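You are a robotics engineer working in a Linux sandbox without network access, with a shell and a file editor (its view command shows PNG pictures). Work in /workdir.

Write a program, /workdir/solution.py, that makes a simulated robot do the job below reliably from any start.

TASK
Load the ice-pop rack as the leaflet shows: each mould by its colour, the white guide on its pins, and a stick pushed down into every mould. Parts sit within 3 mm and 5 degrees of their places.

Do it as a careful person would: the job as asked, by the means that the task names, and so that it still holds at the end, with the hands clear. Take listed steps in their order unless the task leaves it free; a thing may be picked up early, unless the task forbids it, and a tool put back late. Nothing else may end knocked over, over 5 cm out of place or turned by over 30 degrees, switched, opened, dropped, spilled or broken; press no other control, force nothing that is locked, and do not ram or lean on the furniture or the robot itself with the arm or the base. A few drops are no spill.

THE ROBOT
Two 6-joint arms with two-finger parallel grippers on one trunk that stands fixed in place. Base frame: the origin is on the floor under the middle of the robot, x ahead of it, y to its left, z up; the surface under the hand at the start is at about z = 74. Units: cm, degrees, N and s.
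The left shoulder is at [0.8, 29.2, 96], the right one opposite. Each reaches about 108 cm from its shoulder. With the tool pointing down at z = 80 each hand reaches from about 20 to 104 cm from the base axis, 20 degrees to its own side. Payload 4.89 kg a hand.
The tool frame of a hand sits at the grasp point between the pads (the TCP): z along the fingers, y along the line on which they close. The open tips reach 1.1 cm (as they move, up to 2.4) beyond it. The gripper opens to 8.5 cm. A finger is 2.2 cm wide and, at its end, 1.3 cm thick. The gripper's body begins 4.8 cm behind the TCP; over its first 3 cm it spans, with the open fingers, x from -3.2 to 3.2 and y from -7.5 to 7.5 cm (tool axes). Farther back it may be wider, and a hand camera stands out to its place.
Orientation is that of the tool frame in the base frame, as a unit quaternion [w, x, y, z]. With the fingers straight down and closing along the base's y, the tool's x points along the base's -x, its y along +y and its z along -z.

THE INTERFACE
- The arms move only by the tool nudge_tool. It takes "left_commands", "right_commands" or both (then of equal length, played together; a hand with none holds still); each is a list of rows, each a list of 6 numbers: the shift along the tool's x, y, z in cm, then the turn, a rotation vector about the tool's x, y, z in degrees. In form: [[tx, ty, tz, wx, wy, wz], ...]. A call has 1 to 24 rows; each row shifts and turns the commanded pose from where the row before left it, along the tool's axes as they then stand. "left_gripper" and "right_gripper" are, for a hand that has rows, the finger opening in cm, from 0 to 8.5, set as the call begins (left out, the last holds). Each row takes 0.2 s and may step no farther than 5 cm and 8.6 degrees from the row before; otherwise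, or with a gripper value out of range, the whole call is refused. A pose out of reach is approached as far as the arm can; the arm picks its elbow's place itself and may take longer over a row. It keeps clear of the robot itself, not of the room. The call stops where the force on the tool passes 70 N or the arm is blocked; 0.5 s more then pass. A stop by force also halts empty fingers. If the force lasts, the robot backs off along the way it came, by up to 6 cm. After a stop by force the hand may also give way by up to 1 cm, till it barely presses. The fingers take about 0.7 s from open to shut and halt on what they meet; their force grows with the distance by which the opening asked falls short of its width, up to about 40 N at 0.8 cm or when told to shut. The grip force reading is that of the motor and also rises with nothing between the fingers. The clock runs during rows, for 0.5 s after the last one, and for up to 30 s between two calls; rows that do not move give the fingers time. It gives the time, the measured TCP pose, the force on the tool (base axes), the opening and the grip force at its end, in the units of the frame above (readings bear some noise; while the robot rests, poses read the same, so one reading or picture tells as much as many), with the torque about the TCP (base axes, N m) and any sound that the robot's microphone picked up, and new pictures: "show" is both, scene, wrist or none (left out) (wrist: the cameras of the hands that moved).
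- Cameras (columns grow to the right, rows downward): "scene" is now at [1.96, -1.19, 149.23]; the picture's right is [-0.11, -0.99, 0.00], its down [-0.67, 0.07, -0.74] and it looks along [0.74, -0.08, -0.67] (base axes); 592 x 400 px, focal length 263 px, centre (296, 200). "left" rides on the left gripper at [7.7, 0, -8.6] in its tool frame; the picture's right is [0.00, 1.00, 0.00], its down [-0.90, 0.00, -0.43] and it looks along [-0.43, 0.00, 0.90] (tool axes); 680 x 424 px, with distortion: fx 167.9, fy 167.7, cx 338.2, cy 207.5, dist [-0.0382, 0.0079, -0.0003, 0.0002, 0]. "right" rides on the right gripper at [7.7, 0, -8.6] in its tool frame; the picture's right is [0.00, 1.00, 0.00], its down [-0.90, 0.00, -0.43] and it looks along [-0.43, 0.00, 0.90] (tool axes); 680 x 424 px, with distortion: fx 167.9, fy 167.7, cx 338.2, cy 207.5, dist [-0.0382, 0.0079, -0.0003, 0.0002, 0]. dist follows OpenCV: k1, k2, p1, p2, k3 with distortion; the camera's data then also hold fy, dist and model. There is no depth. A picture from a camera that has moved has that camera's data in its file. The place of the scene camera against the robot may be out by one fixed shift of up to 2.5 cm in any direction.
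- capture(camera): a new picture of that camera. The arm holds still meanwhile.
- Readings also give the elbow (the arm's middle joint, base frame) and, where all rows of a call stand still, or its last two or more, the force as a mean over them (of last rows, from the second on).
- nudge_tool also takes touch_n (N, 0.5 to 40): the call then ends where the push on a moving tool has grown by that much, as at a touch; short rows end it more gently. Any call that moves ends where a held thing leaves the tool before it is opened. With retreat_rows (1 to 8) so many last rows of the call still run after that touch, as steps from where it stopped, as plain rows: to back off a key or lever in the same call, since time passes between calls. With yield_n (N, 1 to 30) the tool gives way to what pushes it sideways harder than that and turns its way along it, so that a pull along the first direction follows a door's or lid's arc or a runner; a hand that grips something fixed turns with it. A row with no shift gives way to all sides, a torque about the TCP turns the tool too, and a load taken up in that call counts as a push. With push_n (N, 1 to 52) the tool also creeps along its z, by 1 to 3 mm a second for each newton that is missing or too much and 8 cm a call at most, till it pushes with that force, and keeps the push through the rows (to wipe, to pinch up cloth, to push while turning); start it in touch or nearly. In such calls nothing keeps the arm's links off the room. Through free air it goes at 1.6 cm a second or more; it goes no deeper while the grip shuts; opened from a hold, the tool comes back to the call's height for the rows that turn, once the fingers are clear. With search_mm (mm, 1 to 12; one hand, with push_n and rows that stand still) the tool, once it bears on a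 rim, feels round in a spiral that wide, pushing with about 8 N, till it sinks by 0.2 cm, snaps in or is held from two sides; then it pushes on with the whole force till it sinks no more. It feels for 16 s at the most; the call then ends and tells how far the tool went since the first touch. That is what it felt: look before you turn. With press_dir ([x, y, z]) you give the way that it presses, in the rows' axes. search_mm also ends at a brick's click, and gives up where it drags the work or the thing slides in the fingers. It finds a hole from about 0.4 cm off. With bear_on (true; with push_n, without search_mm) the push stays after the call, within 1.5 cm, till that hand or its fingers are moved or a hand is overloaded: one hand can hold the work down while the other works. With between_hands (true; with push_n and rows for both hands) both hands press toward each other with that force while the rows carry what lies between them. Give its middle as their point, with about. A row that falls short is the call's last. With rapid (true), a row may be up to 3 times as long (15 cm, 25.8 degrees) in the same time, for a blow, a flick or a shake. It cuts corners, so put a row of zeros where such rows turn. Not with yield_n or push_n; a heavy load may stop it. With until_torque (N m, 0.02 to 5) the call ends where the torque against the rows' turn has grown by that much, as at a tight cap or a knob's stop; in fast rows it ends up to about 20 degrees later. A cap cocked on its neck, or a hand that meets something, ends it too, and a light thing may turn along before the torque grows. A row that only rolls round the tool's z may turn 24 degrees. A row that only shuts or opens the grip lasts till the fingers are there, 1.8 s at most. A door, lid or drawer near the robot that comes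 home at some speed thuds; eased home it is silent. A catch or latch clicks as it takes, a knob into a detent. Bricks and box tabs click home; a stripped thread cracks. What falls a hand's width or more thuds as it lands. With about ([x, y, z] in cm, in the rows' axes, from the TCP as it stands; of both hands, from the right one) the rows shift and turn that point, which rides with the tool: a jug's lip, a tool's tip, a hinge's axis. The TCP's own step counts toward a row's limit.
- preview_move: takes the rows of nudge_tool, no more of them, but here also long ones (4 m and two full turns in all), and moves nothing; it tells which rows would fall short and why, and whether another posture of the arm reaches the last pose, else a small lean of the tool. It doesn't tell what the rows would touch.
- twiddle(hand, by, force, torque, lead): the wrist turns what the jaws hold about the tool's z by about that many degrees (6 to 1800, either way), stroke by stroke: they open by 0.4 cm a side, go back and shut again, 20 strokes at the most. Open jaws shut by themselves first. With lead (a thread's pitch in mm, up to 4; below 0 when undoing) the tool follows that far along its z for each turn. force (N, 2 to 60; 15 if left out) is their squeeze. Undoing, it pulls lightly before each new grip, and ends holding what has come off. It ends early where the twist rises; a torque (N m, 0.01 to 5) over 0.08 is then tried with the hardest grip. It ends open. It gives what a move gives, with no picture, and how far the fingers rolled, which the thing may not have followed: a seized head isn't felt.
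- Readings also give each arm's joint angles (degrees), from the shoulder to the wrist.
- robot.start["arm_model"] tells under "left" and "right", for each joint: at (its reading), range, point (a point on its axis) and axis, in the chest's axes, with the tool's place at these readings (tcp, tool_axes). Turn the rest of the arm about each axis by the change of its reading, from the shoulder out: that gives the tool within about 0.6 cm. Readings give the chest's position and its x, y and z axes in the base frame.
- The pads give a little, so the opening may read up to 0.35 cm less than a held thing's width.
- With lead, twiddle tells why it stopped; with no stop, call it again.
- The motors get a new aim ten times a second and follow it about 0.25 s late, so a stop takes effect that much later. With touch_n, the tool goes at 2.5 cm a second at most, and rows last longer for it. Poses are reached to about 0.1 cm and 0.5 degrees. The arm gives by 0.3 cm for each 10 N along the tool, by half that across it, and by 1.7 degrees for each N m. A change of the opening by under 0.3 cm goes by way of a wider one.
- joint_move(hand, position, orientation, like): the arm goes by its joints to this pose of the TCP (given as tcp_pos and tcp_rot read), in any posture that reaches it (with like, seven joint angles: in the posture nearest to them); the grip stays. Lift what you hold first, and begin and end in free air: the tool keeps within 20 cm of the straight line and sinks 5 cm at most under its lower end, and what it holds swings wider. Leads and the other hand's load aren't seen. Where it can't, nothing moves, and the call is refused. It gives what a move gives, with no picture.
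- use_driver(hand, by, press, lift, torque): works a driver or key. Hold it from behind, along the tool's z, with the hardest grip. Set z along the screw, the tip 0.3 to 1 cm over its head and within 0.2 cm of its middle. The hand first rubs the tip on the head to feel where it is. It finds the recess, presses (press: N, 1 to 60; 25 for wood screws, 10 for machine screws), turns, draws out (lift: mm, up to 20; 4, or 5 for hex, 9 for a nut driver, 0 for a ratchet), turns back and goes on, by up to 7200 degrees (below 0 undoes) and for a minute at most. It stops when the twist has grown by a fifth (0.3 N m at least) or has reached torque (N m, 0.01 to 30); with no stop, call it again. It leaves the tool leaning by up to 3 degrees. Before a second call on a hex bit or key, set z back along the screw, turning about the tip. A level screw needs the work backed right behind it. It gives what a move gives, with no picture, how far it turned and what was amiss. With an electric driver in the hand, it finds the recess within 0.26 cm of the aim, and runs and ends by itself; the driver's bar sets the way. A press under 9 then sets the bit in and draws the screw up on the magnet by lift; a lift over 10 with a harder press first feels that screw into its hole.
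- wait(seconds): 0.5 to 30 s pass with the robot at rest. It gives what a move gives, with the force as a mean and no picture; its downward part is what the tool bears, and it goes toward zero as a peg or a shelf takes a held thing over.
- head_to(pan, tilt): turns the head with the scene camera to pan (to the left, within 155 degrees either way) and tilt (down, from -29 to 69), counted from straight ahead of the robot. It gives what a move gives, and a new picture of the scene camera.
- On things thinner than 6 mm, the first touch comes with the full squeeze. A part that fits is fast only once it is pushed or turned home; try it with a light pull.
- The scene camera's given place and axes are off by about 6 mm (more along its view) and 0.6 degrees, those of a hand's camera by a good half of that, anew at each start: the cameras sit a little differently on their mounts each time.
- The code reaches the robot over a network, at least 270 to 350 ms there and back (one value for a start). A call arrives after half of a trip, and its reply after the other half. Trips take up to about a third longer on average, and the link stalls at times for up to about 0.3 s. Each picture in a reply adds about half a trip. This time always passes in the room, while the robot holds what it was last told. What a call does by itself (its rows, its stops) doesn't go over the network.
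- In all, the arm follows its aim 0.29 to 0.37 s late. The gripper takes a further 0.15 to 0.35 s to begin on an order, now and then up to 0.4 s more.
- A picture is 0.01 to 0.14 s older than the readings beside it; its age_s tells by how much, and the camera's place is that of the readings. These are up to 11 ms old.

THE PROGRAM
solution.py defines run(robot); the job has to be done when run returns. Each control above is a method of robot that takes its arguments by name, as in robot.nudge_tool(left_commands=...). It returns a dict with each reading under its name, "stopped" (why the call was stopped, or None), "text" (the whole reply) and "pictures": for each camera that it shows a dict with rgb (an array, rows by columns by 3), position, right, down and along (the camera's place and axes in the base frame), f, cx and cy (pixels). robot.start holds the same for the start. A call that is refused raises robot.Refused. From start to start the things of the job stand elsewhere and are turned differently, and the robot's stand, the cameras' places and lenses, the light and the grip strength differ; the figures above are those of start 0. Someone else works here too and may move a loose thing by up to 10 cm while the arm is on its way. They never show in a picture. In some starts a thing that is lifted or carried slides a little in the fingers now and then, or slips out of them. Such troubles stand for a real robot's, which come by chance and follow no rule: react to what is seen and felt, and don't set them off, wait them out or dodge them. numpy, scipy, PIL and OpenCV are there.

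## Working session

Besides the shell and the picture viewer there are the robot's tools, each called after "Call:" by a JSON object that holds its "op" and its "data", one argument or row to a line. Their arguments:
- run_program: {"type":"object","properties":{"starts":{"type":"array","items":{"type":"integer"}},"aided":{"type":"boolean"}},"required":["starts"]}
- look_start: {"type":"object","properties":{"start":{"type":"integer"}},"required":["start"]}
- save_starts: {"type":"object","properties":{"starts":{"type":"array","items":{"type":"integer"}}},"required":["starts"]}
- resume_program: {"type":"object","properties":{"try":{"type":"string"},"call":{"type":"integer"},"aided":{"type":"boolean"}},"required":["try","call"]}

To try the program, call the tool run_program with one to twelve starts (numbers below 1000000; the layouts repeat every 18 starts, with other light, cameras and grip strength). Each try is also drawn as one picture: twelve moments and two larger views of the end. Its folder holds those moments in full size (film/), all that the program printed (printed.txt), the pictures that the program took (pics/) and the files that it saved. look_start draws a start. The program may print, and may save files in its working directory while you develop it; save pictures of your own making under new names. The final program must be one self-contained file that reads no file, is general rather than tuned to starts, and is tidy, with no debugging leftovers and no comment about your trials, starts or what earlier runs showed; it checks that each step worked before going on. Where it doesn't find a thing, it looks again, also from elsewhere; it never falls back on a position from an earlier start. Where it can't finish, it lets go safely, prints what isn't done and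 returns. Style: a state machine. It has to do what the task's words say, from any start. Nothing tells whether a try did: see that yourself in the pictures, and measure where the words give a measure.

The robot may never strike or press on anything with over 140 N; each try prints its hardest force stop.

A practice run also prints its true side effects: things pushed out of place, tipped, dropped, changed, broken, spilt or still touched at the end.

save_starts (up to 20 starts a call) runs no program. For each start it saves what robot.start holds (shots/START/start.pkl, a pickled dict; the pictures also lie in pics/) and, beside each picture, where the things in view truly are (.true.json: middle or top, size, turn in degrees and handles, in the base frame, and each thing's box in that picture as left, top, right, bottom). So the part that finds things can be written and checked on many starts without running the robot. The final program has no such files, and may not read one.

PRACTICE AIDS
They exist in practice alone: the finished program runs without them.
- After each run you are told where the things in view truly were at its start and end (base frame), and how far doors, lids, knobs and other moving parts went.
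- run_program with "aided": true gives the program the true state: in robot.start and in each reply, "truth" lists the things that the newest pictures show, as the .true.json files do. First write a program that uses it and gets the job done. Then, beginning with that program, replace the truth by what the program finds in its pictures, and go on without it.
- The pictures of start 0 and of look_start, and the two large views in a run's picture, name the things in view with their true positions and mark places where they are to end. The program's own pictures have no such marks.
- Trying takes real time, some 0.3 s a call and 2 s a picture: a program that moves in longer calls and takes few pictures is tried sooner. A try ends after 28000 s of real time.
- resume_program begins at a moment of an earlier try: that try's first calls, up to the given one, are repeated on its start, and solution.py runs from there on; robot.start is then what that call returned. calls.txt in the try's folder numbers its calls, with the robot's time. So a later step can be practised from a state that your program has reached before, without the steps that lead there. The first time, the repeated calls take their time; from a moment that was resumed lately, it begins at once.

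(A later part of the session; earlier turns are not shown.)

```bash
cd /workdir && cat src/10_geometry.py src/20_arm.py src/30_view.py
```

```text
"""Load the ice-pop rack: moulds by colour, the guide on its pins, a stick in every mould.

Lengths are in cm and angles in degrees. A thing's own frame stands in the middle of its
foot, with z up and x along its longer side.
"""
import collections
import functools
import itertools
import math
from dataclasses import dataclass, field, replace
from enum import Enum

import cv2
import numpy as np
from scipy import fft, ndimage
from scipy.spatial.transform import Rotation

# ---------------------------------------------------------------------------- the parts

TABLE_Z = 74.0
SIZE = {
    "rack": (27.0, 16.0, 6.0),
    "mould": (5.2, 2.4, 9.5),
    "guide": (26.8, 13.2, 0.6),
    "stick": (1.0, 0.2, 11.4),
    "holder": (14.4, 9.0, 4.0),
    "tray": (20.4, 15.8, 3.2),
}
HANDLE = (4.0, 1.2, 2.8)
COLUMNS, ROWS = (-8.25, -2.75, 2.75, 8.25), (-3.4, 3.4)
PLACES = tuple(itertools.product(COLUMNS, ROWS))
PIN_X, PIN_TOP, LABEL_Y = 12.2, 11.8, 7.1
MOULD_SEAT, GUIDE_SEAT, STICK_SEAT = 0.7, 10.2, 4.0
TRAY_FLOOR = 0.5
HOLDER_PLACES, HOLDER_FLOOR = tuple(itertools.product((-5.4, -1.8, 1.8, 5.4), (-2.5, 2.5))), 0.7
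FLAVOURS_BY_HUE = ("hibiscus", "mamey", "pineapple", "lime")
LEAFLET_STEPS = (("lime", "mamey"), ("pineapple", "hibiscus"))
STANDING = 45.0           # a thing that leans farther lies

UP = np.array([0.0, 0.0, 1.0])
HANDS = ("left", "right")


# ----------------------------------------------------------------------------- geometry

def unit(v):
    return v / np.maximum(np.linalg.norm(v, axis=-1, keepdims=True), 1e-9)


def wrap(angle, period=360.0):
    return (angle + period / 2) % period - period / 2


def turn(rotvec):
    return cv2.Rodrigues(np.radians(np.asarray(rotvec, float)))[0]


def turn_z(angle):
    return turn([0, 0, angle])


def rotvec_of(matrix):
    return Rotation.from_matrix(matrix).as_rotvec(degrees=True)


class Pose:
    """A rigid placement: position p and axes R."""

    def __init__(self, p=(0, 0, 0), R=None):
        self.p = np.array(p, float)
        self.R = np.eye(3) if R is None else R

    def __matmul__(self, other):
        return Pose(self.p + self.R @ other.p, self.R @ other.R)

    def __call__(self, points):
        return np.asarray(points, float) @ self.R.T + self.p

    def inverse(self):
        return Pose(-self.R.T @ self.p, self.R.T)

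    def shifted(self, by):
        return Pose(self.p + by, self.R)

    def raised(self, by):
        return self.shifted(by * UP)

    def varied(self, x, pivot=(0, 0, 0)):
        """Shifted by x[:3] and turned by x[3:] about pivot, all in the pose's own axes."""
        R = turn(x[3:6])
        return self @ Pose(x[:3] + pivot - R @ pivot, R)

    @property
    def yaw(self):
        return math.degrees(math.atan2(-self.R[0, 1], self.R[1, 1]))

    @property
    def lean(self):
        return math.degrees(math.acos(min(1.0, max(-1.0, self.R[2, 2]))))


def upright(x, y, z, yaw):
    return Pose((x, y, z), turn_z(yaw))


def both_ways(pose):
    return [pose, pose @ upright(0, 0, 0, 180)]


def tool_axes(yaw, tilt):
    """Fingers down, then swung by tilt toward the heading yaw; the camera trails behind."""
    return turn_z(yaw) @ turn([0, -tilt, 0]) @ np.diag([-1.0, 1.0, -1.0])


@dataclass
class Box:
    pose: Pose
    half: np.ndarray

    def lattice(self, count):
        return self.pose(np.array(list(itertools.product(np.linspace(-1, 1, count), repeat=3))) * self.half)

    def balls(self, smallest=0.5):
        """Rows of x, y, z and radius: balls that fill the box."""
        radius = self.half.min()
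        spans = [np.linspace(radius - h, h - radius, 1 + math.ceil(1.6 * (h - radius) / max(radius, smallest)))
                 for h in self.half]
        centres = self.pose(list(itertools.product(*spans)))
        return np.c_[centres, np.full(len(centres), radius)]


def block(pose, size, at=(0, 0, 0)):
    """A box of that size whose foot stands at a point of the pose's frame."""
    half = np.array(size) / 2
    return Box(pose @ Pose(at + half * UP), half)


class Boxes:
    """Many boxes, for tests against many points at once."""

    def __init__(self, boxes):
        self.axes = np.array([b.pose.R for b in boxes]).reshape(-1, 3, 3)
        self.centres = np.array([b.pose.p for b in boxes]).reshape(-1, 1, 3)
        self.halves = np.array([b.half for b in boxes]).reshape(-1, 1, 3)

    def distance(self, points):
        over = np.abs((points - self.centres) @ self.axes) - self.halves
        outside = np.sqrt((np.maximum(over, 0) ** 2).sum(2))
        return (outside + np.minimum(over.max(2), 0)).min(0, initial=np.inf)

    def hide(self, eye, points):
        """Which points are hidden from the eye by one of the boxes."""
        start = (eye - self.centres) @ self.axes
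        way = (points - eye) @ self.axes
        way = np.where(np.abs(way) < 1e-9, 1e-9, way)
        a, b = (-self.halves - start) / way, (self.halves - start) / way
        enter, leave = np.minimum(a, b).max(2), np.maximum(a, b).min(2)
        return ((enter < leave) & (enter < 1 - 0.35 / np.linalg.norm(way, axis=2)) & (leave > 0)).any(0)


@dataclass(eq=False)
class Thing:
    """A part: local is its pose in its carrier, or in the room; None while that isn't known."""
    kind: str
    local: Pose = None
    carrier: "Thing" = None
    flavour: str = ""

    @property
    def name(self):
        return f"{self.flavour} {self.kind}".strip()

    @property
    def pose(self):
        return self.carrier.pose @ self.local if self.carrier and self.root.local else self.root.local

    @property
    def root(self):
        return self.carrier.root if self.carrier else self

    def put(self, pose, carrier=None):
        self.local, self.carrier = carrier.pose.inverse() @ pose if carrier else pose, carrier

    def boxes(self, pose=None):
        pose = pose or self.pose
        boxes = [block(pose, SIZE[self.kind])]
        if self.kind == "guide":
            boxes.append(block(pose, HANDLE, (0, 0, SIZE["guide"][2])))
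        if self.kind == "rack":
            for x in (-PIN_X, PIN_X):
                boxes.append(block(pose, (1.4, 1.4, GUIDE_SEAT), (x, 0, 0)))
                boxes.append(block(pose, (0.7, 0.7, PIN_TOP), (x, 0, 0)))
        return boxes


# ------------------------------------------------------------------------ hands and arms

CAMERA_AT = np.array([7.7, 0.0, -8.6])
FULL_OPENING = 8.5


def finger_reach(opening):
    """How far the tips stand beyond the tool's origin; they swing on links 5.7 cm long."""
    return min(2.4, math.sqrt(5.7 ** 2 - (opening / 2 - 0.5) ** 2) - 3.2)


def hand_boxes(opening, palm=4.8):
    """The gripper's fingers, links and body in the tool frame."""
    inner, tip = opening / 2, finger_reach(opening)
    knuckle_y, knuckle_z = min(2.95 + 1.22 * inner, 7.0), -0.1 - 0.49 * inner

    def bar(a, b, width, thickness):
        a, b = np.r_[0, a], np.r_[0, b]
        along = unit(b - a)
        axes = np.array([[1, 0, 0], np.cross(along, [1, 0, 0]), along]).T
        return Box(Pose((a + b) / 2, axes), np.array([width, thickness, np.linalg.norm(b - a)]) / 2)

    boxes = [bar((0, -palm), (0, -14), 6.4, 7.5)]
    for s in (-1, 1):
        boxes += [
            bar((s * (inner + 0.67), tip), (s * (inner + 0.67), tip - 4.0), 2.2, 1.34),
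            bar((s * (inner + 0.4), tip - 4.5), (s * knuckle_y, knuckle_z - 2.0), 2.2, 1.5),
            bar((s * knuckle_y, knuckle_z), (s * knuckle_y, knuckle_z - 3.3), 1.8, 1.7),
            bar((s * (inner + 0.75), tip - 3.9), (s * 1.3, -7.7), 3.9, 1.3),
            bar((s * (4.6 + 0.5 * inner), tip - 4.4), (s * (5.7 + 0.2 * inner), -8.5), 2.8, 1.8),
        ]
    return boxes


def hand_balls(opening, cache={}):
    key = round(opening, 1)
    if key not in cache:
        tip = finger_reach(key)
        corners = [(x, s * (key / 2 + y), tip, 0) for x in (-1.1, 1.1) for y in (0, 1.3) for s in (-1, 1)]
        camera = [(8.1, 0, -9.6, 2.8), (5.5, 0, -12.0, 2.5)]
        collar = [(*turn_z(angle)[:2, 0] * 4.3, z, 1.2) for angle in range(0, 360, 20) for z in (-9.2, -11.2, -13.2)]
        cache[key] = np.vstack([b.balls() for b in hand_boxes(key)] + [corners, camera, collar])
    return cache[key]


class Arm:
    """Closed-form kinematics of one arm, with the elbow up and the wrist outward."""

    def __init__(self, hand, start):
        model = start["arm_model"][hand]
        point, axis = np.array(model["point"]), unit(np.array(model["axis"], float))
        wrist = point[5] + axis[5] * ((point[6] - point[5]) @ axis[5])
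        self.mirror = np.array([1.0, -1.0 if hand == "left" else 1.0, 1.0])
        self.base = point[0] + np.array(start["chest position"])
        self.upper = np.linalg.norm(np.cross(point[3] - point[1], axis[1]))
        self.fore = np.linalg.norm(np.cross(point[4] - point[3], axis[1]))
        self.offset = abs((wrist - point[0]) @ axis[1])
        self.knuckle = abs((wrist - point[4]) @ axis[5])
        self.tool = abs((np.array(model["tcp"]) - wrist) @ axis[6])
        self.ranges = np.array(model["range"])[[0, 1, 3, 4, 5, 6]]

    def solve(self, pose, least_bend=13.0):
        """The joint angles and balls that cover the links, or None where out of reach."""
        x, z = pose.R[:, 0] * self.mirror, pose.R[:, 2] * self.mirror
        wrist = (pose.p - self.base) * self.mirror - self.tool * z
        radius = math.hypot(wrist[0], wrist[1])
        if radius < self.offset + 5:
            return None
        swing = math.atan2(wrist[1], wrist[0]) - math.asin(self.offset / radius)
        c, s = math.cos(swing), math.sin(swing)
        out, side = np.array([c, s, 0]), np.array([-s, c, 0])
        forward, rise = -z[2], z @ out
        link = (forward * out + rise * UP) / max(math.hypot(forward, rise), 1e-6)
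        end = wrist - self.knuckle * link - self.offset * side
        r, h = end @ out, end[2]
        cosine = (r * r + h * h - self.upper ** 2 - self.fore ** 2) / (2 * self.upper * self.fore)
        if not -1 < cosine < math.cos(math.radians(least_bend)):
            return None
        bend = math.acos(cosine)
        lift = math.atan2(r, h) - math.atan2(self.fore * math.sin(bend), self.upper + self.fore * cosine)
        pitch = lift + bend + math.atan2(rise, forward)
        roll = math.atan2(-np.linalg.det([link, x, z]), -link @ x)
        angles = np.degrees([swing, lift, bend, pitch, math.acos(np.clip(z @ side, -1, 1)), roll])
        if (angles < self.ranges[:, 0] + 3).any() or (angles > self.ranges[:, 1] - 3).any():
            return None
        elbow = self.upper * (math.sin(lift) * out + math.cos(lift) * UP)
        joint = end + self.offset * side
        centres = np.array([wrist + 8 * z, wrist + 4 * z, wrist, wrist - 2 * z, wrist - 5 * link,
                            joint, joint - 2 * link, end + 9 * side, end - 1.3 * side, end + 4.5 * side, end]
                           + [end + (elbow - end) * k / 8 for k in range(1, 9)])
        radii = np.r_[np.full(9, 4.4), 5.3, 5.3, np.linspace(4.4, 6.3, 8)]
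        return angles, np.c_[centres * self.mirror + self.base, radii]


# ------------------------------------------------------------------------------ pictures

class Camera:
    """A hand camera's lens, and the error of its mount: a shift and a turn in its own axes."""

    def __init__(self, picture):
        self.size = picture["rgb"].shape[1::-1]
        self.focal = np.array([picture["f"], picture.get("fy", picture["f"])])
        self.centre = np.array([picture["cx"], picture["cy"]]) - 0.5
        self.dist = np.array(picture.get("dist", np.zeros(5)), float)
        self.error = np.zeros(6)
        self._blind = {}

    def pixels(self, local):
        depth = np.maximum(local[..., 2], np.hypot(local[..., 0], local[..., 1]) / 3 + 1e-6)
        x, y = local[..., 0] / depth, local[..., 1] / depth
        r, (k1, k2, p1, p2, k3) = x * x + y * y, self.dist
        gain = 1 + r * (k1 + r * (k2 + r * k3))
        bent = np.stack([x * gain + 2 * p1 * x * y + p2 * (r + 2 * x * x),
                         y * gain + 2 * p2 * x * y + p1 * (r + 2 * y * y)], -1)
        return bent * self.focal + self.centre

    def blind(self, opening, mount):
        """The pixels that the gripper or the picture's border takes."""
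        key = round(opening, 1)
        if key not in self._blind:
            mask = np.zeros(self.size[::-1], np.uint8)
            for box in hand_boxes(key, palm=6.1):
                local = mount.inverse()(box.lattice(7))
                local = local[local[:, 2] > np.hypot(local[:, 0], local[:, 1]) / 3]
                if len(local):
                    cv2.fillConvexPoly(mask, cv2.convexHull(self.pixels(local).round().astype(np.int32)), 1)
            mask[[0, -1]] = mask[:, [0, -1]] = 1
            self._blind[key] = cv2.dilate(mask, np.ones((5, 5), np.uint8))
        return self._blind[key]


class View:
    """One picture of a hand camera, with the hand's pose as it was taken."""

    def __init__(self, picture, camera, tool, opening):
        axes = np.array([picture["right"], picture["down"], picture["along"]]).T
        self.nominal = Pose(picture["position"], Rotation.from_matrix(axes).as_matrix())
        self.camera, self.tool = camera, tool
        self.rgb = np.asarray(picture["rgb"], np.uint8)
        self.blind = camera.blind(opening, tool.inverse() @ self.nominal)

    @property
    def eye(self):
        return self.nominal.varied(self.camera.error)

    def project(self, points):
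        return self.camera.pixels(self.eye.inverse()(points))

    def clear(self, pixels):
        return remap(self.blind, pixels, cv2.INTER_NEAREST) == 0

    def colours(self, pixels):
        return remap(self.rgb, pixels, cv2.INTER_CUBIC).astype(np.float32)

    def sees(self, points, boxes=None):
        seen = self.clear(self.project(points))
        return seen if boxes is None else seen & ~boxes.hide(self.eye.p, points)

    def sharpness(self, points):
        """Pixels to the cm at points of a level plane, in the poorer direction."""
        way = points - self.eye.p
        return self.camera.focal[0] * np.abs(way[..., 2]) / (way ** 2).sum(-1)


def remap(image, pixels, mode):
    grid = pixels.astype(np.float32).reshape(-1, pixels.shape[-2], 2)
    values = cv2.remap(image, grid[..., 0], grid[..., 1], mode, borderMode=cv2.BORDER_REPLICATE)
    return values.reshape(pixels.shape[:-1] + image.shape[2:])


class Grid:
    """Cells of a level plane; the first index runs along x, the second along y."""

    def __init__(self, low, high, cell):
        self.low, self.cell = np.array(low, float), cell
        self.xs, self.ys = (np.arange(a, b, cell) for a, b in zip(low, high))

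    def points(self, z):
        x, y = np.meshgrid(self.xs, self.ys, indexing="ij")
        return np.stack([x, y, np.full(x.shape, z)], -1)

    def read(self, values, points):
        index = (points[..., 1::-1] - self.low[::-1]) / self.cell
        return remap(values, index, cv2.INTER_LINEAR)
```

```bash
cd /workdir && cat src/32_edges.py src/34_table.py src/35_sticks.py
```

```text
# ---------------------------------------------------------------------------------- edges

ANY, COLOUR, DARK_INSIDE, BROWN_INSIDE, VIVID_INSIDE, WHITE_INSIDE, WHITE_OUTSIDE, WHITE_LINE, DARK_LINE = range(9)


@dataclass
class Edges:
    """Points on a thing's edges, with the edge's direction, its outward side and its look.

    A point shows while the cosine of its outward side to the eye's bearing is within facing.
    """
    points: np.ndarray
    along: np.ndarray
    outward: np.ndarray
    looks: np.ndarray
    facing: np.ndarray

    def __add__(self, other):
        return Edges(*(np.concatenate(pair) for pair in zip(vars(self).values(), vars(other).values())))

    def at(self, pose):
        return replace(self, points=pose(self.points), along=self.along @ pose.R.T, outward=self.outward @ pose.R.T)

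    def only(self, least, most):
        """These edges as part of an outline, which depends on where it is seen from."""
        return replace(self, facing=np.tile([least, most], (len(self.points), 1)))


def level_edges(points, outward, centres, z, look):
    points = np.array([[x + a, y + b, z] for x, y in centres for a, b in points])
    outward = unit(np.tile(np.c_[outward, np.zeros(len(outward))], (len(centres), 1)))
    return Edges(points, np.cross(outward, UP), outward, np.full(len(points), look), None).only(-2, 2)


def oblong(size, z, look, counts, centres=((0, 0),), span=0.8):
    """The straight sides of rectangles; counts are the points on a long and on a short side."""
    points, outward = [], []
    for axis, side in itertools.product((0, 1), (-1, 1)):
        for t in np.linspace(-span, span, counts[axis]) if counts[axis] > 1 else [0] * counts[axis]:
            points.append(np.roll([t, side], axis) * np.array(size[:2]) / 2)
            outward.append(np.roll([0, side], axis))
    return level_edges(points, outward, centres, z, look)


def oval(size, z, look, count, centres=((0, 0),), power=2):
    """Ellipses or, with a higher power, their squarer kin; the points are evenly spread."""
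    angles, half = np.linspace(0, 2 * np.pi, 400), np.array(size[:2]) / 2
    circle = np.c_[np.cos(angles), np.sin(angles)]
    curve = circle / (np.abs(circle) ** power).sum(1, keepdims=True) ** (1 / power)
    way = np.r_[0, np.linalg.norm(np.diff(curve * half, axis=0), axis=1).cumsum()]
    curve = curve[np.searchsorted(way, np.arange(count) * way[-1] / count)]
    return level_edges(curve * half, np.sign(curve) * np.abs(curve) ** (power - 1) / half, centres, z, look)


def block_outline(size, look):
    """The outline of a block, as seen from above."""
    return (oblong(size, size[2], look, (22, 14), span=0.92).only(-1, -0.02)
            + oblong(size, 0, look, (22, 14), span=0.92).only(0.02, 1))


MOUNT_SPREAD = (0.25, 0.25, 0.45, 0.4, 0.4, 0.4)
LABELS = tuple(itertools.product(COLUMNS, (-LABEL_Y, LABEL_Y)))
TOP = {"rack": 5.97, "mould": 9.5, "guide": 0.6, "holder": 2.5, "tray": 2.5}
BLOCKS = ("holder", "tray")
SOCKET = (1.55, 0.75)
RIM = oval((5.07, 2.27), TOP["mould"], WHITE_LINE, 32, power=4)
RIM_CLOSE_UP = (oval((4.86, 2.06), 9.52, WHITE_OUTSIDE, 48, power=4)
                + oval(SIZE["mould"], 9.1, WHITE_INSIDE, 48, power=4).only(0.5, 1)
                + oblong(SOCKET, 9.33, DARK_INSIDE, (0, 4), span=0.5))
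EDGES = {
    "rack": (oblong((2.42, 5.07), TOP["rack"], ANY, (2, 4), PLACES, 0.6)
             + oblong((4.4, 1.58), TOP["rack"], COLOUR, (4, 1), LABELS, 0.7)
             + oblong(SIZE["rack"], TOP["rack"], ANY, (0, 10), span=0.9)),
    "mould": RIM + oblong(SOCKET, 9.33, DARK_INSIDE, (3, 2), span=0.5),
    "guide": (oblong(SIZE["guide"], TOP["guide"], WHITE_INSIDE, (24, 14), span=0.92)
              + oblong((0, 1.2), 0.35, DARK_INSIDE, (1, 0), PLACES) + oblong((0, 1.2), 0.35, DARK_LINE, (0, 2), PLACES, 0.4)),
    "holder": block_outline(SIZE["holder"], BROWN_INSIDE),
    "tray": block_outline(SIZE["tray"], COLOUR),
}
CLOSE_EDGES = {**EDGES, "mould": RIM_CLOSE_UP}
HELD_EDGES = {**EDGES, "mould": RIM_CLOSE_UP + oval((4.12, 1.7), 0, VIVID_INSIDE, 72, power=4).only(0.5, 1)}


@dataclass
class Sighting:
    """Where a view shows points of a thing's edges, as lines through pixels."""
    view: View
    points: np.ndarray
    pixels: np.ndarray
    normals: np.ndarray
    sought: int

    def linearise(self, pose):
        """The misses in pixels, and their slopes by the thing's pose and by the camera's."""
        relative = self.view.eye.inverse() @ pose
        local = relative(self.points)
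        probes = self.view.camera.pixels(local + 0.01 * np.eye(4, 3, -1)[:, None])
        misses = ((probes - self.pixels) * self.normals).sum(2)
        by_local = (misses[1:] - misses[0]).T / 0.01
        by_point = by_local @ relative.R
        return (misses[0], np.c_[by_point, np.radians(np.cross(self.points, by_point))],
                -np.c_[by_local, np.radians(np.cross(local, by_local))])


def edge_responses(profiles):
    """For colour profiles across edges, with four samples to a pixel: how much each look fits."""
    slope = 4 * ndimage.gaussian_filter1d(profiles, 2.5, axis=1, order=1)
    whiteness = profiles[..., 1:].min(2)
    whitening = 6 * ndimage.gaussian_filter1d(whiteness, 2.5, axis=1, order=1)
    return np.stack([
        np.linalg.norm(slope, axis=2),
        np.linalg.norm(slope - slope.mean(2, keepdims=True), axis=2),
        slope.sum(2) / 1.7,
        (slope / (profiles + 20)) @ (-130, 150, 0),
        -500 * ndimage.gaussian_filter1d(np.ptp(profiles, axis=2) / (profiles.max(2) + 30), 2.5, axis=1, order=1),
        -whitening,
        whitening,
        -40 * ndimage.gaussian_filter1d(whiteness, 3.5, axis=1, order=2),
        40 * ndimage.gaussian_filter1d(profiles.mean(2), 4.5, axis=1, order=2),
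    ])


def sight(view, edges, pose, reach, boxes=None):
    """Seek each edge that should be in view, up to reach (cm) from where the pose has it."""
    placed = edges.at(pose)
    pixels = view.project(placed.points)
    along = unit(view.project(placed.points + 0.01 * placed.along) - pixels)
    normals = along[:, ::-1] * [-1, 1]
    scale = ((view.project(placed.points + 0.01 * placed.outward) - pixels) * normals).sum(1) / 0.01
    normals *= np.where(scale < 0, -1, 1)[:, None]
    limits = np.clip(reach * np.abs(scale), 1.2, 12)
    offsets = np.arange(-4 * math.ceil(limits.max() + 2), 4 * math.ceil(limits.max() + 2) + 1) / 4
    lines = pixels[:, None] + offsets[:, None] * normals[:, None]
    profiles = sum(view.colours(lines + side * along[:, None]) for side in (-0.8, 0, 0.8)) / 3
    index = np.arange(len(pixels))
    response = edge_responses(profiles)[edges.looks, index]
    before, here, after = response[:, :-2], response[:, 1:-1], response[:, 2:]
    nearness = np.abs(offsets[1:-1]) / limits[:, None]
    peaks = (here >= before) & (here > after) & (nearness <= 1) & view.clear(lines)[:, 1:-1]
    merit = np.where(peaks, here * (1 - 0.4 * nearness ** 2), 0)
    best = merit.argmax(1)
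    a, b, c = before[index, best], here[index, best], after[index, best]
    found = offsets[best + 1] + (a - c) / np.minimum(a - 2 * b + c, -1e-6) / 8
    facing = (unit((pose.inverse()(view.eye.p) - edges.points) * [1, 1, 0]) * edges.outward).sum(1)
    sought = (view.sees(placed.points, boxes) & (np.abs(scale) > 2.0)
              & (facing >= edges.facing[:, 0]) & (facing <= edges.facing[:, 1]))
    good = sought & (merit[index, best] > 5)
    return Sighting(view, edges.points[good], (pixels + found[:, None] * normals)[good], normals[good], sought.sum())


@dataclass
class Fit:
    """A pose to be fitted to edges. It may leave its start by about spread, about the pivot."""
    edges: Edges
    start: Pose
    spread: tuple
    boxes: Boxes = None
    pivot: np.ndarray = field(default_factory=lambda: np.zeros(3))
    change: np.ndarray = field(default_factory=lambda: np.zeros(6))
    sought: int = 0
    support: float = 0.0

    @property
    def pose(self):
        return self.start.varied(self.change, self.pivot)

    def slopes(self, by_pose):
        return np.c_[by_pose[:, :3], by_pose[:, 3:] - np.radians(np.cross(self.pivot, by_pose[:, :3]))]


def adjust(fits, views, reach, cameras=(), rounds=5):
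    """Fit poses, and the mounts of the given cameras, to the edges that the views show."""
    unknowns = [fit.change for fit in fits] + [camera.error for camera in cameras]
    spread = np.concatenate([fit.spread for fit in fits] + [MOUNT_SPREAD] * len(cameras))
    stiffness = 1 / np.maximum(spread, 1e-4) ** 2
    for width in np.geomspace(reach, 0.12, rounds):
        sightings = [(k, sight(view, fit.edges, fit.pose, width, fit.boxes))
                     for k, fit in enumerate(fits) for view in views]
        for _ in range(3):
            matrix, pull = np.diag(stiffness), stiffness * np.concatenate(unknowns)
            for k, sighting in sightings:
                misses, by_pose, by_camera = sighting.linearise(fits[k].pose)
                slopes, index = fits[k].slopes(by_pose), 6 * k + np.arange(6)
                if sighting.view.camera in cameras:
                    slopes = np.c_[slopes, by_camera]
                    index = np.r_[index, 6 * (len(fits) + cameras.index(sighting.view.camera)) + np.arange(6)]
                weighted = slopes.T * 2 / (1 + (misses / (0.25 + 2 * width)) ** 2)
                matrix[np.ix_(index, index)] += weighted @ slopes
                pull[index] += weighted @ misses
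            for unknown, step in zip(unknowns, np.linalg.solve(matrix, pull).reshape(-1, 6)):
                unknown -= step
    for k, fit in enumerate(fits):
        own = [sighting for index, sighting in sightings if index == k]
        fit.sought = sum(sighting.sought for sighting in own)
        fit.support = sum((np.abs(s.linearise(fit.pose)[0]) < 0.9).sum() for s in own) / max(fit.sought, 1)


# ------------------------------------------------------------------------- finding things

def hsv(colours):
    """Hue in degrees from -180 to 180, saturation and value."""
    values = cv2.cvtColor(np.float32(colours).reshape(-1, 1, 3) / 255, cv2.COLOR_RGB2HSV).reshape(colours.shape)
    return wrap(values[..., 0]), values[..., 1], values[..., 2]


def tint(kind, image):
    """A measure that is greater by 1 or more inside the top of such a thing than round it."""
    if kind == "mould":
        return -np.log(image.sum(2) + 40) / 0.35
    hue, saturation, value = hsv(image)
    if kind == "holder":
        return 1.0 * ((hue > 6) & (hue < 28) & (saturation > 0.45) & (value < 0.75))
    if kind == "tray":
        return 1.0 * ((hue < -120) & (saturation > 0.25))
    return 2.5 * ((saturation < 0.25) & (value > 0.4))


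def edge_field(image):
    """The image's edges as doubled directions, of length 1 at the most."""
    slope = (cv2.Sobel(image, -1, 0, 1) + 1j * cv2.Sobel(image, -1, 1, 0)) / 8
    return ndimage.gaussian_filter((slope ** 2).sum(2) / ((np.abs(slope) ** 2).sum(2) + 6.0 ** 2), 0.7)


def stencil(grid, points, values):
    """The transform of values that are spread at points round the origin, for correlating."""
    image = np.zeros((len(grid.xs), len(grid.ys)), np.complex64)
    np.add.at(image, tuple(np.round(points[:, :2] / grid.cell).astype(int).T), values)
    return np.conj(fft.fft2(image)) / len(points)


def scan(kind, views, grid, foot):
    """How well the top of that kind of thing fits the views, for each yaw and cell."""
    points, size = grid.points(foot + TOP[kind]), np.array(SIZE[kind][:2])
    layers = []
    for view in views:
        pixels = view.project(points)
        image, clear = cv2.GaussianBlur(view.colours(pixels), (0, 0), 0.7), view.clear(pixels)
        seen = cv2.blur(clear.astype(np.float32), (round(size[1] / grid.cell),) * 2)
        layers.append((fft.fft2(np.complex64(edge_field(image) * clear)), fft.fft2(np.float32(tint(kind, image))),
                       np.float32(np.minimum(view.sharpness(points), 7)) * seen ** 2))
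    if kind == "mould":
        edges, yaws = RIM, np.arange(0, 180, 15)
        rings = [oval(ring, 0, ANY, 24) for ring in ((0.9, 0.2), (3.4, 1.6))]
    else:
        edges, yaws = EDGES[kind], np.arange(0, 180, 6 if kind in BLOCKS else 3)
        rings = [oblong(ring, 0, ANY, (30, 20)) for ring in (size - 1.5, size + 4)]
    slack = np.ones((2 * round(0.5 / grid.cell) + 1,) * 2, np.uint8)
    scores = np.zeros((len(yaws),) + points.shape[:2], np.float32)
    for k, yaw in enumerate(yaws):
        placed, inner, outer = (e.at(upright(0, 0, 0, yaw)) for e in [edges] + rings)
        outline = stencil(grid, placed.points, (placed.outward @ [1, 1j, 0]) ** 2)
        contrast = stencil(grid, inner.points, 1) - stencil(grid, outer.points, 1)
        for lines, tints, weight in layers:
            score = np.clip(fft.ifft2(tints * contrast).real, 0, 1)
            if kind not in BLOCKS:
                score *= np.maximum(fft.ifft2(lines * outline).real, 0)
            scores[k] += weight * (0.8 * cv2.dilate(score, slack) + 0.2 * score)
    return yaws, scores / (sum(layer[2] for layer in layers) + 2)


def candidates(kind, views, middle, radius, foot, count):
    """The likeliest poses of that kind of thing near a point, with their scores, best first."""
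    cell = 0.2 if kind == "mould" else 1 / 3
    half = [cell * fft.next_fast_len(round(2 * (r + SIZE[kind][0] / 2) / cell)) / 2 for r in radius]
    grid = Grid(np.subtract(middle[:2], half), np.add(middle[:2], half) - cell / 2, cell)
    yaws, scores = scan(kind, views, grid, foot)
    best = scores.max(0) * (np.abs(grid.xs - middle[0]) <= radius[0])[:, None] * (np.abs(grid.ys - middle[1]) <= radius[1])
    found = []
    while len(found) < count and best.max() > 0.1:
        i, j = np.unravel_index(best.argmax(), best.shape)
        found.append((float(best[i, j]), upright(grid.xs[i], grid.ys[j], foot, yaws[scores[:, i, j].argmax()])))
        best[np.hypot(grid.xs[:, None] - grid.xs[i], grid.ys - grid.ys[j]) < 2.4] = 0
    return found

# ----------------------------------------------------------------------------- the table

def wood_mask(colours, chosen):
    """Which of the chosen colours are the table's wood."""
    hue, saturation, value = hsv(colours)
    wood = (chosen & (hue > 26) & (hue < np.where(value > 0.97, 62, 50)) & (saturation > 0.25) & (saturation < 0.7)
            & (value > np.where(saturation > 0.42, 0.25, 0.5)))
    return wood & (saturation > 0.7 * np.median(saturation[wood])) if wood.any() else wood


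class Table:
    """A map of the table's top: its edges, the wall at its right and the things of other jobs."""

    def __init__(self, views, things):
        self.grid = grid = Grid((36, -90), (130, 64), 0.5)
        points = grid.points(TABLE_Z)
        known = Boxes([Box(b.pose, b.half + 0.5) for thing in things for b in thing.boxes()])
        pictured, seen, wood = np.zeros((3,) + points.shape[:2], int)
        for view in views:
            pixels = view.project(points)
            clear = view.clear(pixels) & (view.sharpness(points) > 1.0)
            pictured += clear
            clear[clear] = ~known.hide(view.eye.p, points[clear])
            seen += clear
            wood += wood_mask(view.colours(pixels), clear)
        bare = wood > seen / 3
        top = np.zeros(bare.shape, np.uint8)
        wide = np.argwhere(ndimage.binary_opening(bare, np.ones((7, 7))))
        cv2.fillConvexPoly(top, cv2.convexHull(np.int32(wide[:, ::-1])), 1)
        rows = top.sum(1) > top.sum(1).max() / 2
        self.wall = np.median(grid.ys[top[rows].argmax(1)]) - 1.2
        strange = ~bare & (top.cumsum(0) > 3) & (grid.ys > self.wall + 4) & ((seen > 0) | (pictured == 0))
        strange = ndimage.binary_opening(strange, np.ones((4, 4)))
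        strange[-1] = True
        self._from_strangers = np.float32(ndimage.distance_transform_edt(~strange) * grid.cell)
        self._from_edges = np.float32(ndimage.distance_transform_edt(top) * grid.cell)

    def from_strangers(self, points):
        return self.grid.read(self._from_strangers, points)

    def from_edges(self, points):
        return self.grid.read(self._from_edges, points)

# -------------------------------------------------------------------------------- sticks

def tip_offset(view, pose, pad_axis):
    """How far the tip of a held stick shows from where its pose has it, across the line of sight.

    The tip has to stand against the bare white of the guide. None where it doesn't show.
    """
    width, step = np.abs(pad_axis) @ SIZE["stick"], 0.04
    radius = (sum(SIZE["stick"][:2]) - width) / 2
    sight_line = unit(pose(radius * UP) - view.eye.p)
    side = pose.R @ pad_axis
    side = unit(side - sight_line * (side @ sight_line))
    up = np.cross(sight_line, side)
    up *= np.sign(up @ pose.R[:, 2])
    ups, sides = np.arange(-2.0, 2.4, step), np.arange(-1.6, 1.6 + step / 2, step)
    pixels = view.project(pose(radius * UP) + (ups[:, None, None] - radius) * up + sides[:, None] * side)
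    darkness = -np.log(view.colours(pixels)[..., 2] + 20)
    band, flank = max(3, round(width / step)), round((width / 2 + 0.25) / step)
    middle, beside = (ndimage.uniform_filter1d(darkness, size, axis=1) for size in (band, 4))
    ridge = middle - np.maximum(np.roll(beside, flank, 1), np.roll(beside, -flank, 1))
    total = np.cumsum(ridge * view.clear(pixels), 0)
    body, first, before, beyond = ((np.roll(total, -n, 0) - total) / n for n in (22, 8, -8, -12))
    score = (np.minimum(body, body - beyond) + (first - before) / 2) * (np.abs(ups) < 1.45)[:, None] * (np.abs(sides) < 0.5)
    i, j = np.unravel_index(score.argmax(), score.shape)
    return (ups[i] + step / 2) * up + sides[j] * side if score[i, j] > 0.15 else None
```

```bash
cd /workdir && cat src/36_world.py src/50_rig.py src/52_body.py
```

```text
# ----------------------------------------------------------------------------- the world

WORK_MIDDLE, WORK_RADIUS = (82.0, -10.0), (34.0, 56.0)
SURE = 0.6                # the share of a thing's edges that has to be found
LEAST_SOUGHT = 16         # a view with fewer edge points of a thing tells nothing of it


def mean_hue(views, points, boxes):
    """The hue at some points; washed-out pictures count for little."""
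    total = np.zeros(3)
    for view in views:
        colours = view.colours(view.project(points))
        chroma = colours - colours.min(1, keepdims=True)
        weight = view.sees(points, boxes) * view.sharpness(points) * np.where(colours.max(1) < 250, 1, 0.05)
        total += (weight * hsv(colours)[1] ** 2) @ chroma
    return float(hsv(255 * unit(total)[None])[0][0])


class World:
    """Where the things are, kept up to date from pictures."""

    def __init__(self):
        self.rack, self.guide, self.holder, self.tray = (Thing(k) for k in ("rack", "guide", "holder", "tray"))
        self.moulds = []
        self.sticks = [Thing("stick", upright(x, y, HOLDER_FLOOR, 90), self.holder) for x, y in HOLDER_PLACES]
        self.table = None
        self.missing = {}
        self.columns, self.hues = {}, {}

    def things(self, without=()):
        return [thing for thing in [self.rack, self.guide, self.holder, self.tray] + self.moulds + self.sticks
                if thing.root.local is not None and thing not in without]

    def boxes(self, without=(), extra=()):
        return Boxes([box for thing in self.things(without) for box in thing.boxes()] + list(extra))

    def fit_of(self, thing, pose, slack, extra=(), rise=0.0, models=EDGES):
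        """A fit of a thing that stands on the table or in the tray."""
        edges = models["guide"].at(self.guide.local) if thing is self.guide.carrier else models[thing.kind]
        riders = [other for other in [self.guide] + self.moulds + self.sticks if other.carrier is thing]
        extra = list(extra) + [box for rider in riders for box in rider.boxes(pose @ rider.local)]
        return Fit(edges, pose, (slack, slack, rise, 0, 0, 10 * slack), self.boxes([thing] + riders, extra))

    def confirm(self, thing, pose, views, extra=()):
        """The pose refined and the share of its edges that the views show, each view by itself."""
        fits = [self.fit_of(thing, pose, 2.0, extra, rise=0.4) for _ in views]
        for fit, view in zip(fits, views):
            adjust([fit], [view], 2.0 if thing.kind in BLOCKS else 0.8)
        fits = [fit for fit in fits if fit.sought >= LEAST_SOUGHT]
        if not fits:
            return pose, 0.0
        best = max(fits, key=lambda fit: fit.support ** 2 * fit.sought)
        found = best.pose.raised(pose.p[2] - best.pose.p[2])
        return found, np.average([fit.support for fit in fits], weights=[fit.sought ** 2 for fit in fits])

    def find(self, thing, views, middle=WORK_MIDDLE, radius=WORK_RADIUS, extra=()):
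        """Look for a thing round a point; True where it was found."""
        others = [other.pose.p for other in self.things([thing]) if other.kind == thing.kind]
        foot = TABLE_Z + (TRAY_FLOOR / 2 if thing.kind == "mould" else 0)
        for _, pose in candidates(thing.kind, views, middle, radius, foot, 4 + len(others)):
            if all(np.linalg.norm(pose.p - p) > 2 for p in others):
                pose, support = self.confirm(thing, pose, views, extra)
                if support > SURE and self._has_flavour(thing, pose, views):
                    thing.put(min(both_ways(pose), key=lambda way: abs(wrap(way.yaw - (thing.pose or pose).yaw))))
                    return True
        return False

    def _has_flavour(self, thing, pose, views):
        if not thing.flavour:
            return True
        hue = self._hue_of(thing, pose, views)
        return min(self.hues, key=lambda flavour: abs(self.hues[flavour] - hue)) == thing.flavour

    def _hue_of(self, mould, pose, views):
        return mean_hue(views, pose(oval((3.6, 1.5), TOP["mould"], ANY, 16).points), self.boxes([mould]))

    def find_missing(self, views):
        """Look all over for what hasn't been found yet; True where nothing is missing."""
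        for thing in (self.rack, self.guide, self.holder):
            if thing.pose is None:
                self.find(thing, views)
        if len(self.moulds) < len(PLACES):
            for _, pose in candidates("mould", views, WORK_MIDDLE, WORK_RADIUS, TABLE_Z + TRAY_FLOOR / 2, 14):
                if len(self.moulds) < len(PLACES) and all(np.linalg.norm(pose.p - m.pose.p) > 2 for m in self.moulds):
                    pose, support = self.confirm(Thing("mould"), pose, views)
                    self.moulds += [Thing("mould", pose)] if support > SURE else []
        if self.tray.pose is None:
            self.find(self.tray, views)
        return len(self.moulds) == len(PLACES) and all(t.pose is not None for t in (self.rack, self.guide, self.holder))

    def calibrate(self, views, cameras):
        """Fit the cameras' mounts and all things together; forget what that doesn't bear out."""
        things = [thing for thing in self.things() if thing.carrier is None]
        for reach in (1.0, 0.7):
            fits = [self.fit_of(t, t.pose, 1.0, rise=0.3 * (t.kind == "mould")) for t in things]
            adjust(fits, views, reach, cameras)
            for thing, fit in zip(things, fits):
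                thing.put(fit.pose)
        for thing, fit in zip(things, fits):
            thing.put(fit.pose if fit.support > 0.45 else None)
        self.moulds = [mould for mould in self.moulds if mould.pose is not None]

    def read_colours(self, views):
        """Tell the moulds' and the labels' flavours by the order of their hues."""
        hues = {mould: self._hue_of(mould, mould.pose, views) for mould in self.moulds}
        for rank, mould in enumerate(sorted(hues, key=hues.get)):
            mould.flavour = FLAVOURS_BY_HUE[rank // len(ROWS)]
        self.hues = {f: np.mean([hues[m] for m in hues if m.flavour == f]) for f in FLAVOURS_BY_HUE}
        labels = {x: self.rack.pose(oblong((3.6, 1.1), TOP["rack"], ANY, (6, 2), [(x, -LABEL_Y), (x, LABEL_Y)]).points)
                  for x in COLUMNS}
        boxes = self.boxes([self.rack])
        self.columns = dict(zip(FLAVOURS_BY_HUE, sorted(COLUMNS, key=lambda x: mean_hue(views, labels[x], boxes))))

    def forget(self, thing):
        self.missing[thing] = thing.pose
        thing.put(None)

    def track(self, thing, view):
        """Refit a thing, or what carries it; None where the view can't tell, else whether it is there."""
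        thing = thing.root
        if thing.kind not in EDGES:
            return None
        fit = self.fit_of(thing, thing.pose, 0.5, models=CLOSE_EDGES)
        adjust([fit], [view], 0.6)
        if fit.sought < max(LEAST_SOUGHT, len(fit.edges.points) / 4):
            return None
        there = fit.support > 0.5 and self._has_flavour(thing, fit.pose, [view])
        if there:
            thing.put(fit.pose)
        return there

    def track_held(self, thing, view, grasp):
        """Refit a mould or the guide between the pads, where it may slide and swing."""
        across = np.abs(grasp.tool.R[:, 1]) > 0.7
        spread, pivot = np.r_[np.where(across, 0.1, 0.5), np.where(across, 4.0, 0.7)], grasp.grip * UP

        def best(pose, shifts, turns):
            fits = [Fit(HELD_EDGES[thing.kind], pose.varied(np.r_[shift, angles], pivot), spread, pivot=pivot)
                    for shift in shifts for angles in turns]
            for each in fits:
                adjust([each], [view], 0.3, rounds=3)
            return max(fits, key=lambda each: each.support * each.sought ** 0.3)

        still = [np.zeros(3)]
        slides = [a * np.cross(across, UP) - b * UP for a in np.linspace(-0.8, 0.8, 5) for b in np.linspace(-0.8, 2.4, 9)]
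        swings = [a * across for a in range(-21, 22, 3)] + [a * UP for a in range(-8, 9, 2)]
        fit = other = best(thing.pose, still, still)
        for shifts, turns in ((slides, still), (still, swings), (slides, still)):
            if other.support < 0.88:
                other = best(thing.pose if other.support < 0.4 else other.pose, shifts, turns)
                fit = other if other.support > fit.support + 0.06 else fit
        if fit.support > 0.55:
            thing.put(fit.pose, thing.carrier)
        return fit.support > 0.55

    def track_tip(self, stick, view, grasp):
        """Refit a stick between the pads by its tip: a shift across the pads, a swing along them."""
        pose, across = stick.pose, np.abs(grasp.tool.R[:, 1]).round()
        offset = tip_offset(view, pose, across)
        if offset is not None:
            offset, sight_line = pose.R.T @ offset, pose.inverse()(view.eye.p)
            shift = offset - sight_line * offset[2] / sight_line[2]
            swing = np.degrees(np.cross(shift * (1 - across), UP)) / grasp.grip
            stick.put(pose.varied(np.r_[shift * across, swing], grasp.grip * UP), stick.carrier)
        return offset is not None

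    def stands(self, thing, view):
        """Whether a thing that was just put down is upright in its place; None where the view can't tell."""
        if thing.kind == "stick":
            return None
        fit = Fit(CLOSE_EDGES[thing.kind], thing.pose, (0.5, 0.5, 0.5, 2, 2, 3), self.boxes([thing]))
        adjust([fit], [view], 0.6)
        if fit.sought < LEAST_SOUGHT:
            return None
        return fit.support > 0.5 and np.abs(fit.change[:3]).max() < 0.7

    # ---- the job

    def seats(self, thing, carrier):
        """The free places for a thing in the rack or the holder, the farthest first."""
        if thing is self.guide:
            return [Thing("place", upright(0, 0, GUIDE_SEAT, 0), carrier)]
        height, kin = (MOULD_SEAT, self.moulds) if thing.kind == "mould" else (STICK_SEAT, self.sticks)
        places, height = (HOLDER_PLACES, HOLDER_FLOOR) if carrier is self.holder else (PLACES, height)
        taken = [other.local.p for other in kin if other.carrier is carrier]
        seats = [Thing("place", upright(x, y, height, 90), carrier) for x, y in places
                 if all(np.linalg.norm(p[:2] - (x, y)) > 2 for p in taken)
                 and (thing.kind == "stick" or x == self.columns[thing.flavour])]
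        return sorted(seats, key=lambda seat: (-seat.local.p[1] * carrier.pose.R[0, 1], seat.pose.p[1]))

    def steps_left(self):
        """The leaflet's steps, each with the things that aren't in the rack yet."""
        steps = [[m for m in self.moulds if m.flavour in step] for step in LEAFLET_STEPS] + [[self.guide], self.sticks]
        steps = [[thing for thing in step if thing.carrier is not self.rack] for step in steps]
        return [step for step in steps if step]

# ----------------------------------------------------------------------------- the robot

ROWS_PER_CALL = 24


class Rig:
    """The robot, moved through poses of its tools in the base frame."""

    def __init__(self, robot):
        self.robot, self.reading = robot, robot.start
        self.aim = {hand: self.pose(hand) for hand in HANDS}

    def pose(self, hand):
        w, x, y, z = self.reading[f"{hand}_tcp_rot"]
        return Pose(self.reading[f"{hand}_tcp_pos"], Rotation.from_quat([x, y, z, w]).as_matrix())

    def opening(self, hand):
        return self.reading[f"{hand}_opening"]

    def force(self, hand):
        return np.array(self.reading.get(f"{hand}_mean force") or self.reading[f"{hand}_contact_force"])

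    @property
    def touched(self):
        """Whether the last move ended at a touch that it was told to stop at."""
        return "row's line" in (self.reading["stopped"] or "")

    def follow(self, hand, poses, rest=0, opening=None, touch=None, look=False):
        """Play a row for each pose and then rest; True where the hand got to the last pose."""
        start = self.aim[hand]
        aims = [start] + poses + (poses[-1:] or [start]) * rest
        steps = [a.inverse() @ b for a, b in zip(aims, aims[1:])]
        rows = [[round(float(v), 5) for v in (*s.p, *rotvec_of(s.R))] for s in steps]
        options = {f"{hand}_gripper": opening, "touch_n": touch}
        options = {name: float(value) for name, value in options.items() if value is not None}
        while rows:
            batch, rows = rows[:ROWS_PER_CALL], rows[ROWS_PER_CALL:]
            show = "wrist" if look and not rows else "none"
            self.reading = self.robot.nudge_tool(**{f"{hand}_commands": batch}, show=show, **options)
            options.pop(f"{hand}_gripper", None)
            if self.reading["stopped"]:
                break
        return self._track_aim(hand, start, aims[-1], 0.7 * look)

    def _track_aim(self, hand, start, end, trust):
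        """Keep the aim equal to the robot's commanded pose, which no reading gives."""
        now, stopped = self.pose(hand), self.reading["stopped"]
        slip = rotvec_of(end.R.T @ now.R)
        if self.touched:
            way = unit(end.p - start.p)
            self.aim[hand] = start.shifted(way * ((now.p - start.p) @ way))
        elif stopped or np.linalg.norm(now.p - end.p) > 2.0 or np.linalg.norm(slip) > 5.0:
            self.aim[hand] = now
        else:
            self.aim[hand] = Pose(end.p + trust * (now.p - end.p), end.R @ turn(trust * slip))
            return True
        return False

    def move(self, hand, pose, step=4.6, **options):
        return self.follow(hand, glide(self.aim[hand], pose, step), **options)

    def sink(self, hand, depths, touch, up=UP):
        """Go straight down, to one of the depths with each row; True where nothing was touched."""
        return self.follow(hand, [self.aim[hand].shifted(-depth * up) for depth in depths], rest=1, touch=touch)

    def rise(self, hand, height, up=UP, **options):
        """Go straight up, gently at first, till the tool is at that height."""
        start = self.aim[hand]
        length = max(0, height - start.p[2]) / max(up[2], 0.5)
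        poses = [start.shifted(by * up) for by in (0.2, 0.6, 1.4) if by < length] or [start]
        return self.follow(hand, poses + glide(poses[-1], start.shifted(length * up), step=3.0), **options)

    def grips(self, hand, width):
        """Whether the shut fingers stand as far apart as a thing of that width keeps them."""
        if self.reading["stopped"] and not self.touched:
            self.follow(hand, [], rest=4)
        return 0.4 * width < self.opening(hand) < width + 0.6

    def set_fingers(self, hand, opening):
        self.follow(hand, [], rest=4, opening=opening)

    def picture(self, hand):
        """The picture that the last move brought, else a new one."""
        if hand not in (self.reading.get("pictures") or {}):
            self.follow(hand, [], rest=2, look=True)
        return self.reading["pictures"][hand]


PARKING = {"left": Pose((40, 45, 108), tool_axes(0, 0)), "right": Pose((36, -30, 108), tool_axes(0, 0))}


class Body:
    """The robot in its world: it travels along planned routes and takes views."""

    def __init__(self, robot, world):
        self.rig, self.world = Rig(robot), world
        self.planner = Planner(world, {hand: Arm(hand, robot.start) for hand in HANDS})
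        self.cameras = {hand: Camera(robot.start["pictures"][hand]) for hand in HANDS}
        self.grippers = {hand: Thing("gripper", self.rig.pose(hand)) for hand in HANDS}

    def load(self, hand):
        return [thing for thing in self.world.things() if thing.carrier is self.grippers[hand]]

    def view(self, hand):
        picture = self.rig.picture(hand)
        self.grippers[hand].put(self.rig.pose(hand))
        return View(picture, self.cameras[hand], self.rig.pose(hand), self.rig.opening(hand))

    def _route(self, hand, start, end, opening):
        load = self.load(hand)
        balls = [hand_balls(opening)] + [box.balls() for thing in load for box in thing.boxes(thing.local)]
        return self.planner.space(load).route(hand, start, end, np.vstack(balls))

    def _go(self, hand, pose, opening=None, look=False):
        start, width = self.rig.aim[hand], self.rig.opening(hand) if opening is None else opening
        route = self._route(hand, start, pose, width)
        if route is None:
            legs = [self._route(hand, start, PARKING[hand], width), self._route(hand, PARKING[hand], pose, width)]
            route = None if None in legs else legs[0] + legs[1]
        return route is not None and self.rig.follow(hand, route, rest=2 * look, opening=opening, look=look)

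    def park(self, hand):
        return np.linalg.norm(self.rig.pose(hand).p - PARKING[hand].p) < 2 or self._go(hand, PARKING[hand])

    def travel(self, hand, pose, opening=None, look=False):
        """Take the hand to a pose, once the other one is out of the way; True where it got there."""
        return self.park(HANDS[hand == "left"]) and self._go(hand, pose, opening, look)

    def views_from(self, stations):
        """A view from each empty hand and pose that can be reached."""
        return [self.view(hand) for hand, pose in filter(None, stations)
                if not self.load(hand) and self.travel(hand, pose, FULL_OPENING, look=True)]

    def views_of(self, target, hands=HANDS, yaws=(0,), distance=23):
        space, hands = self.planner.space(), [hand for hand in hands if not self.load(hand)]
        return self.views_from([space.vantage(target, hands, yaw, distance) for yaw in yaws])
```

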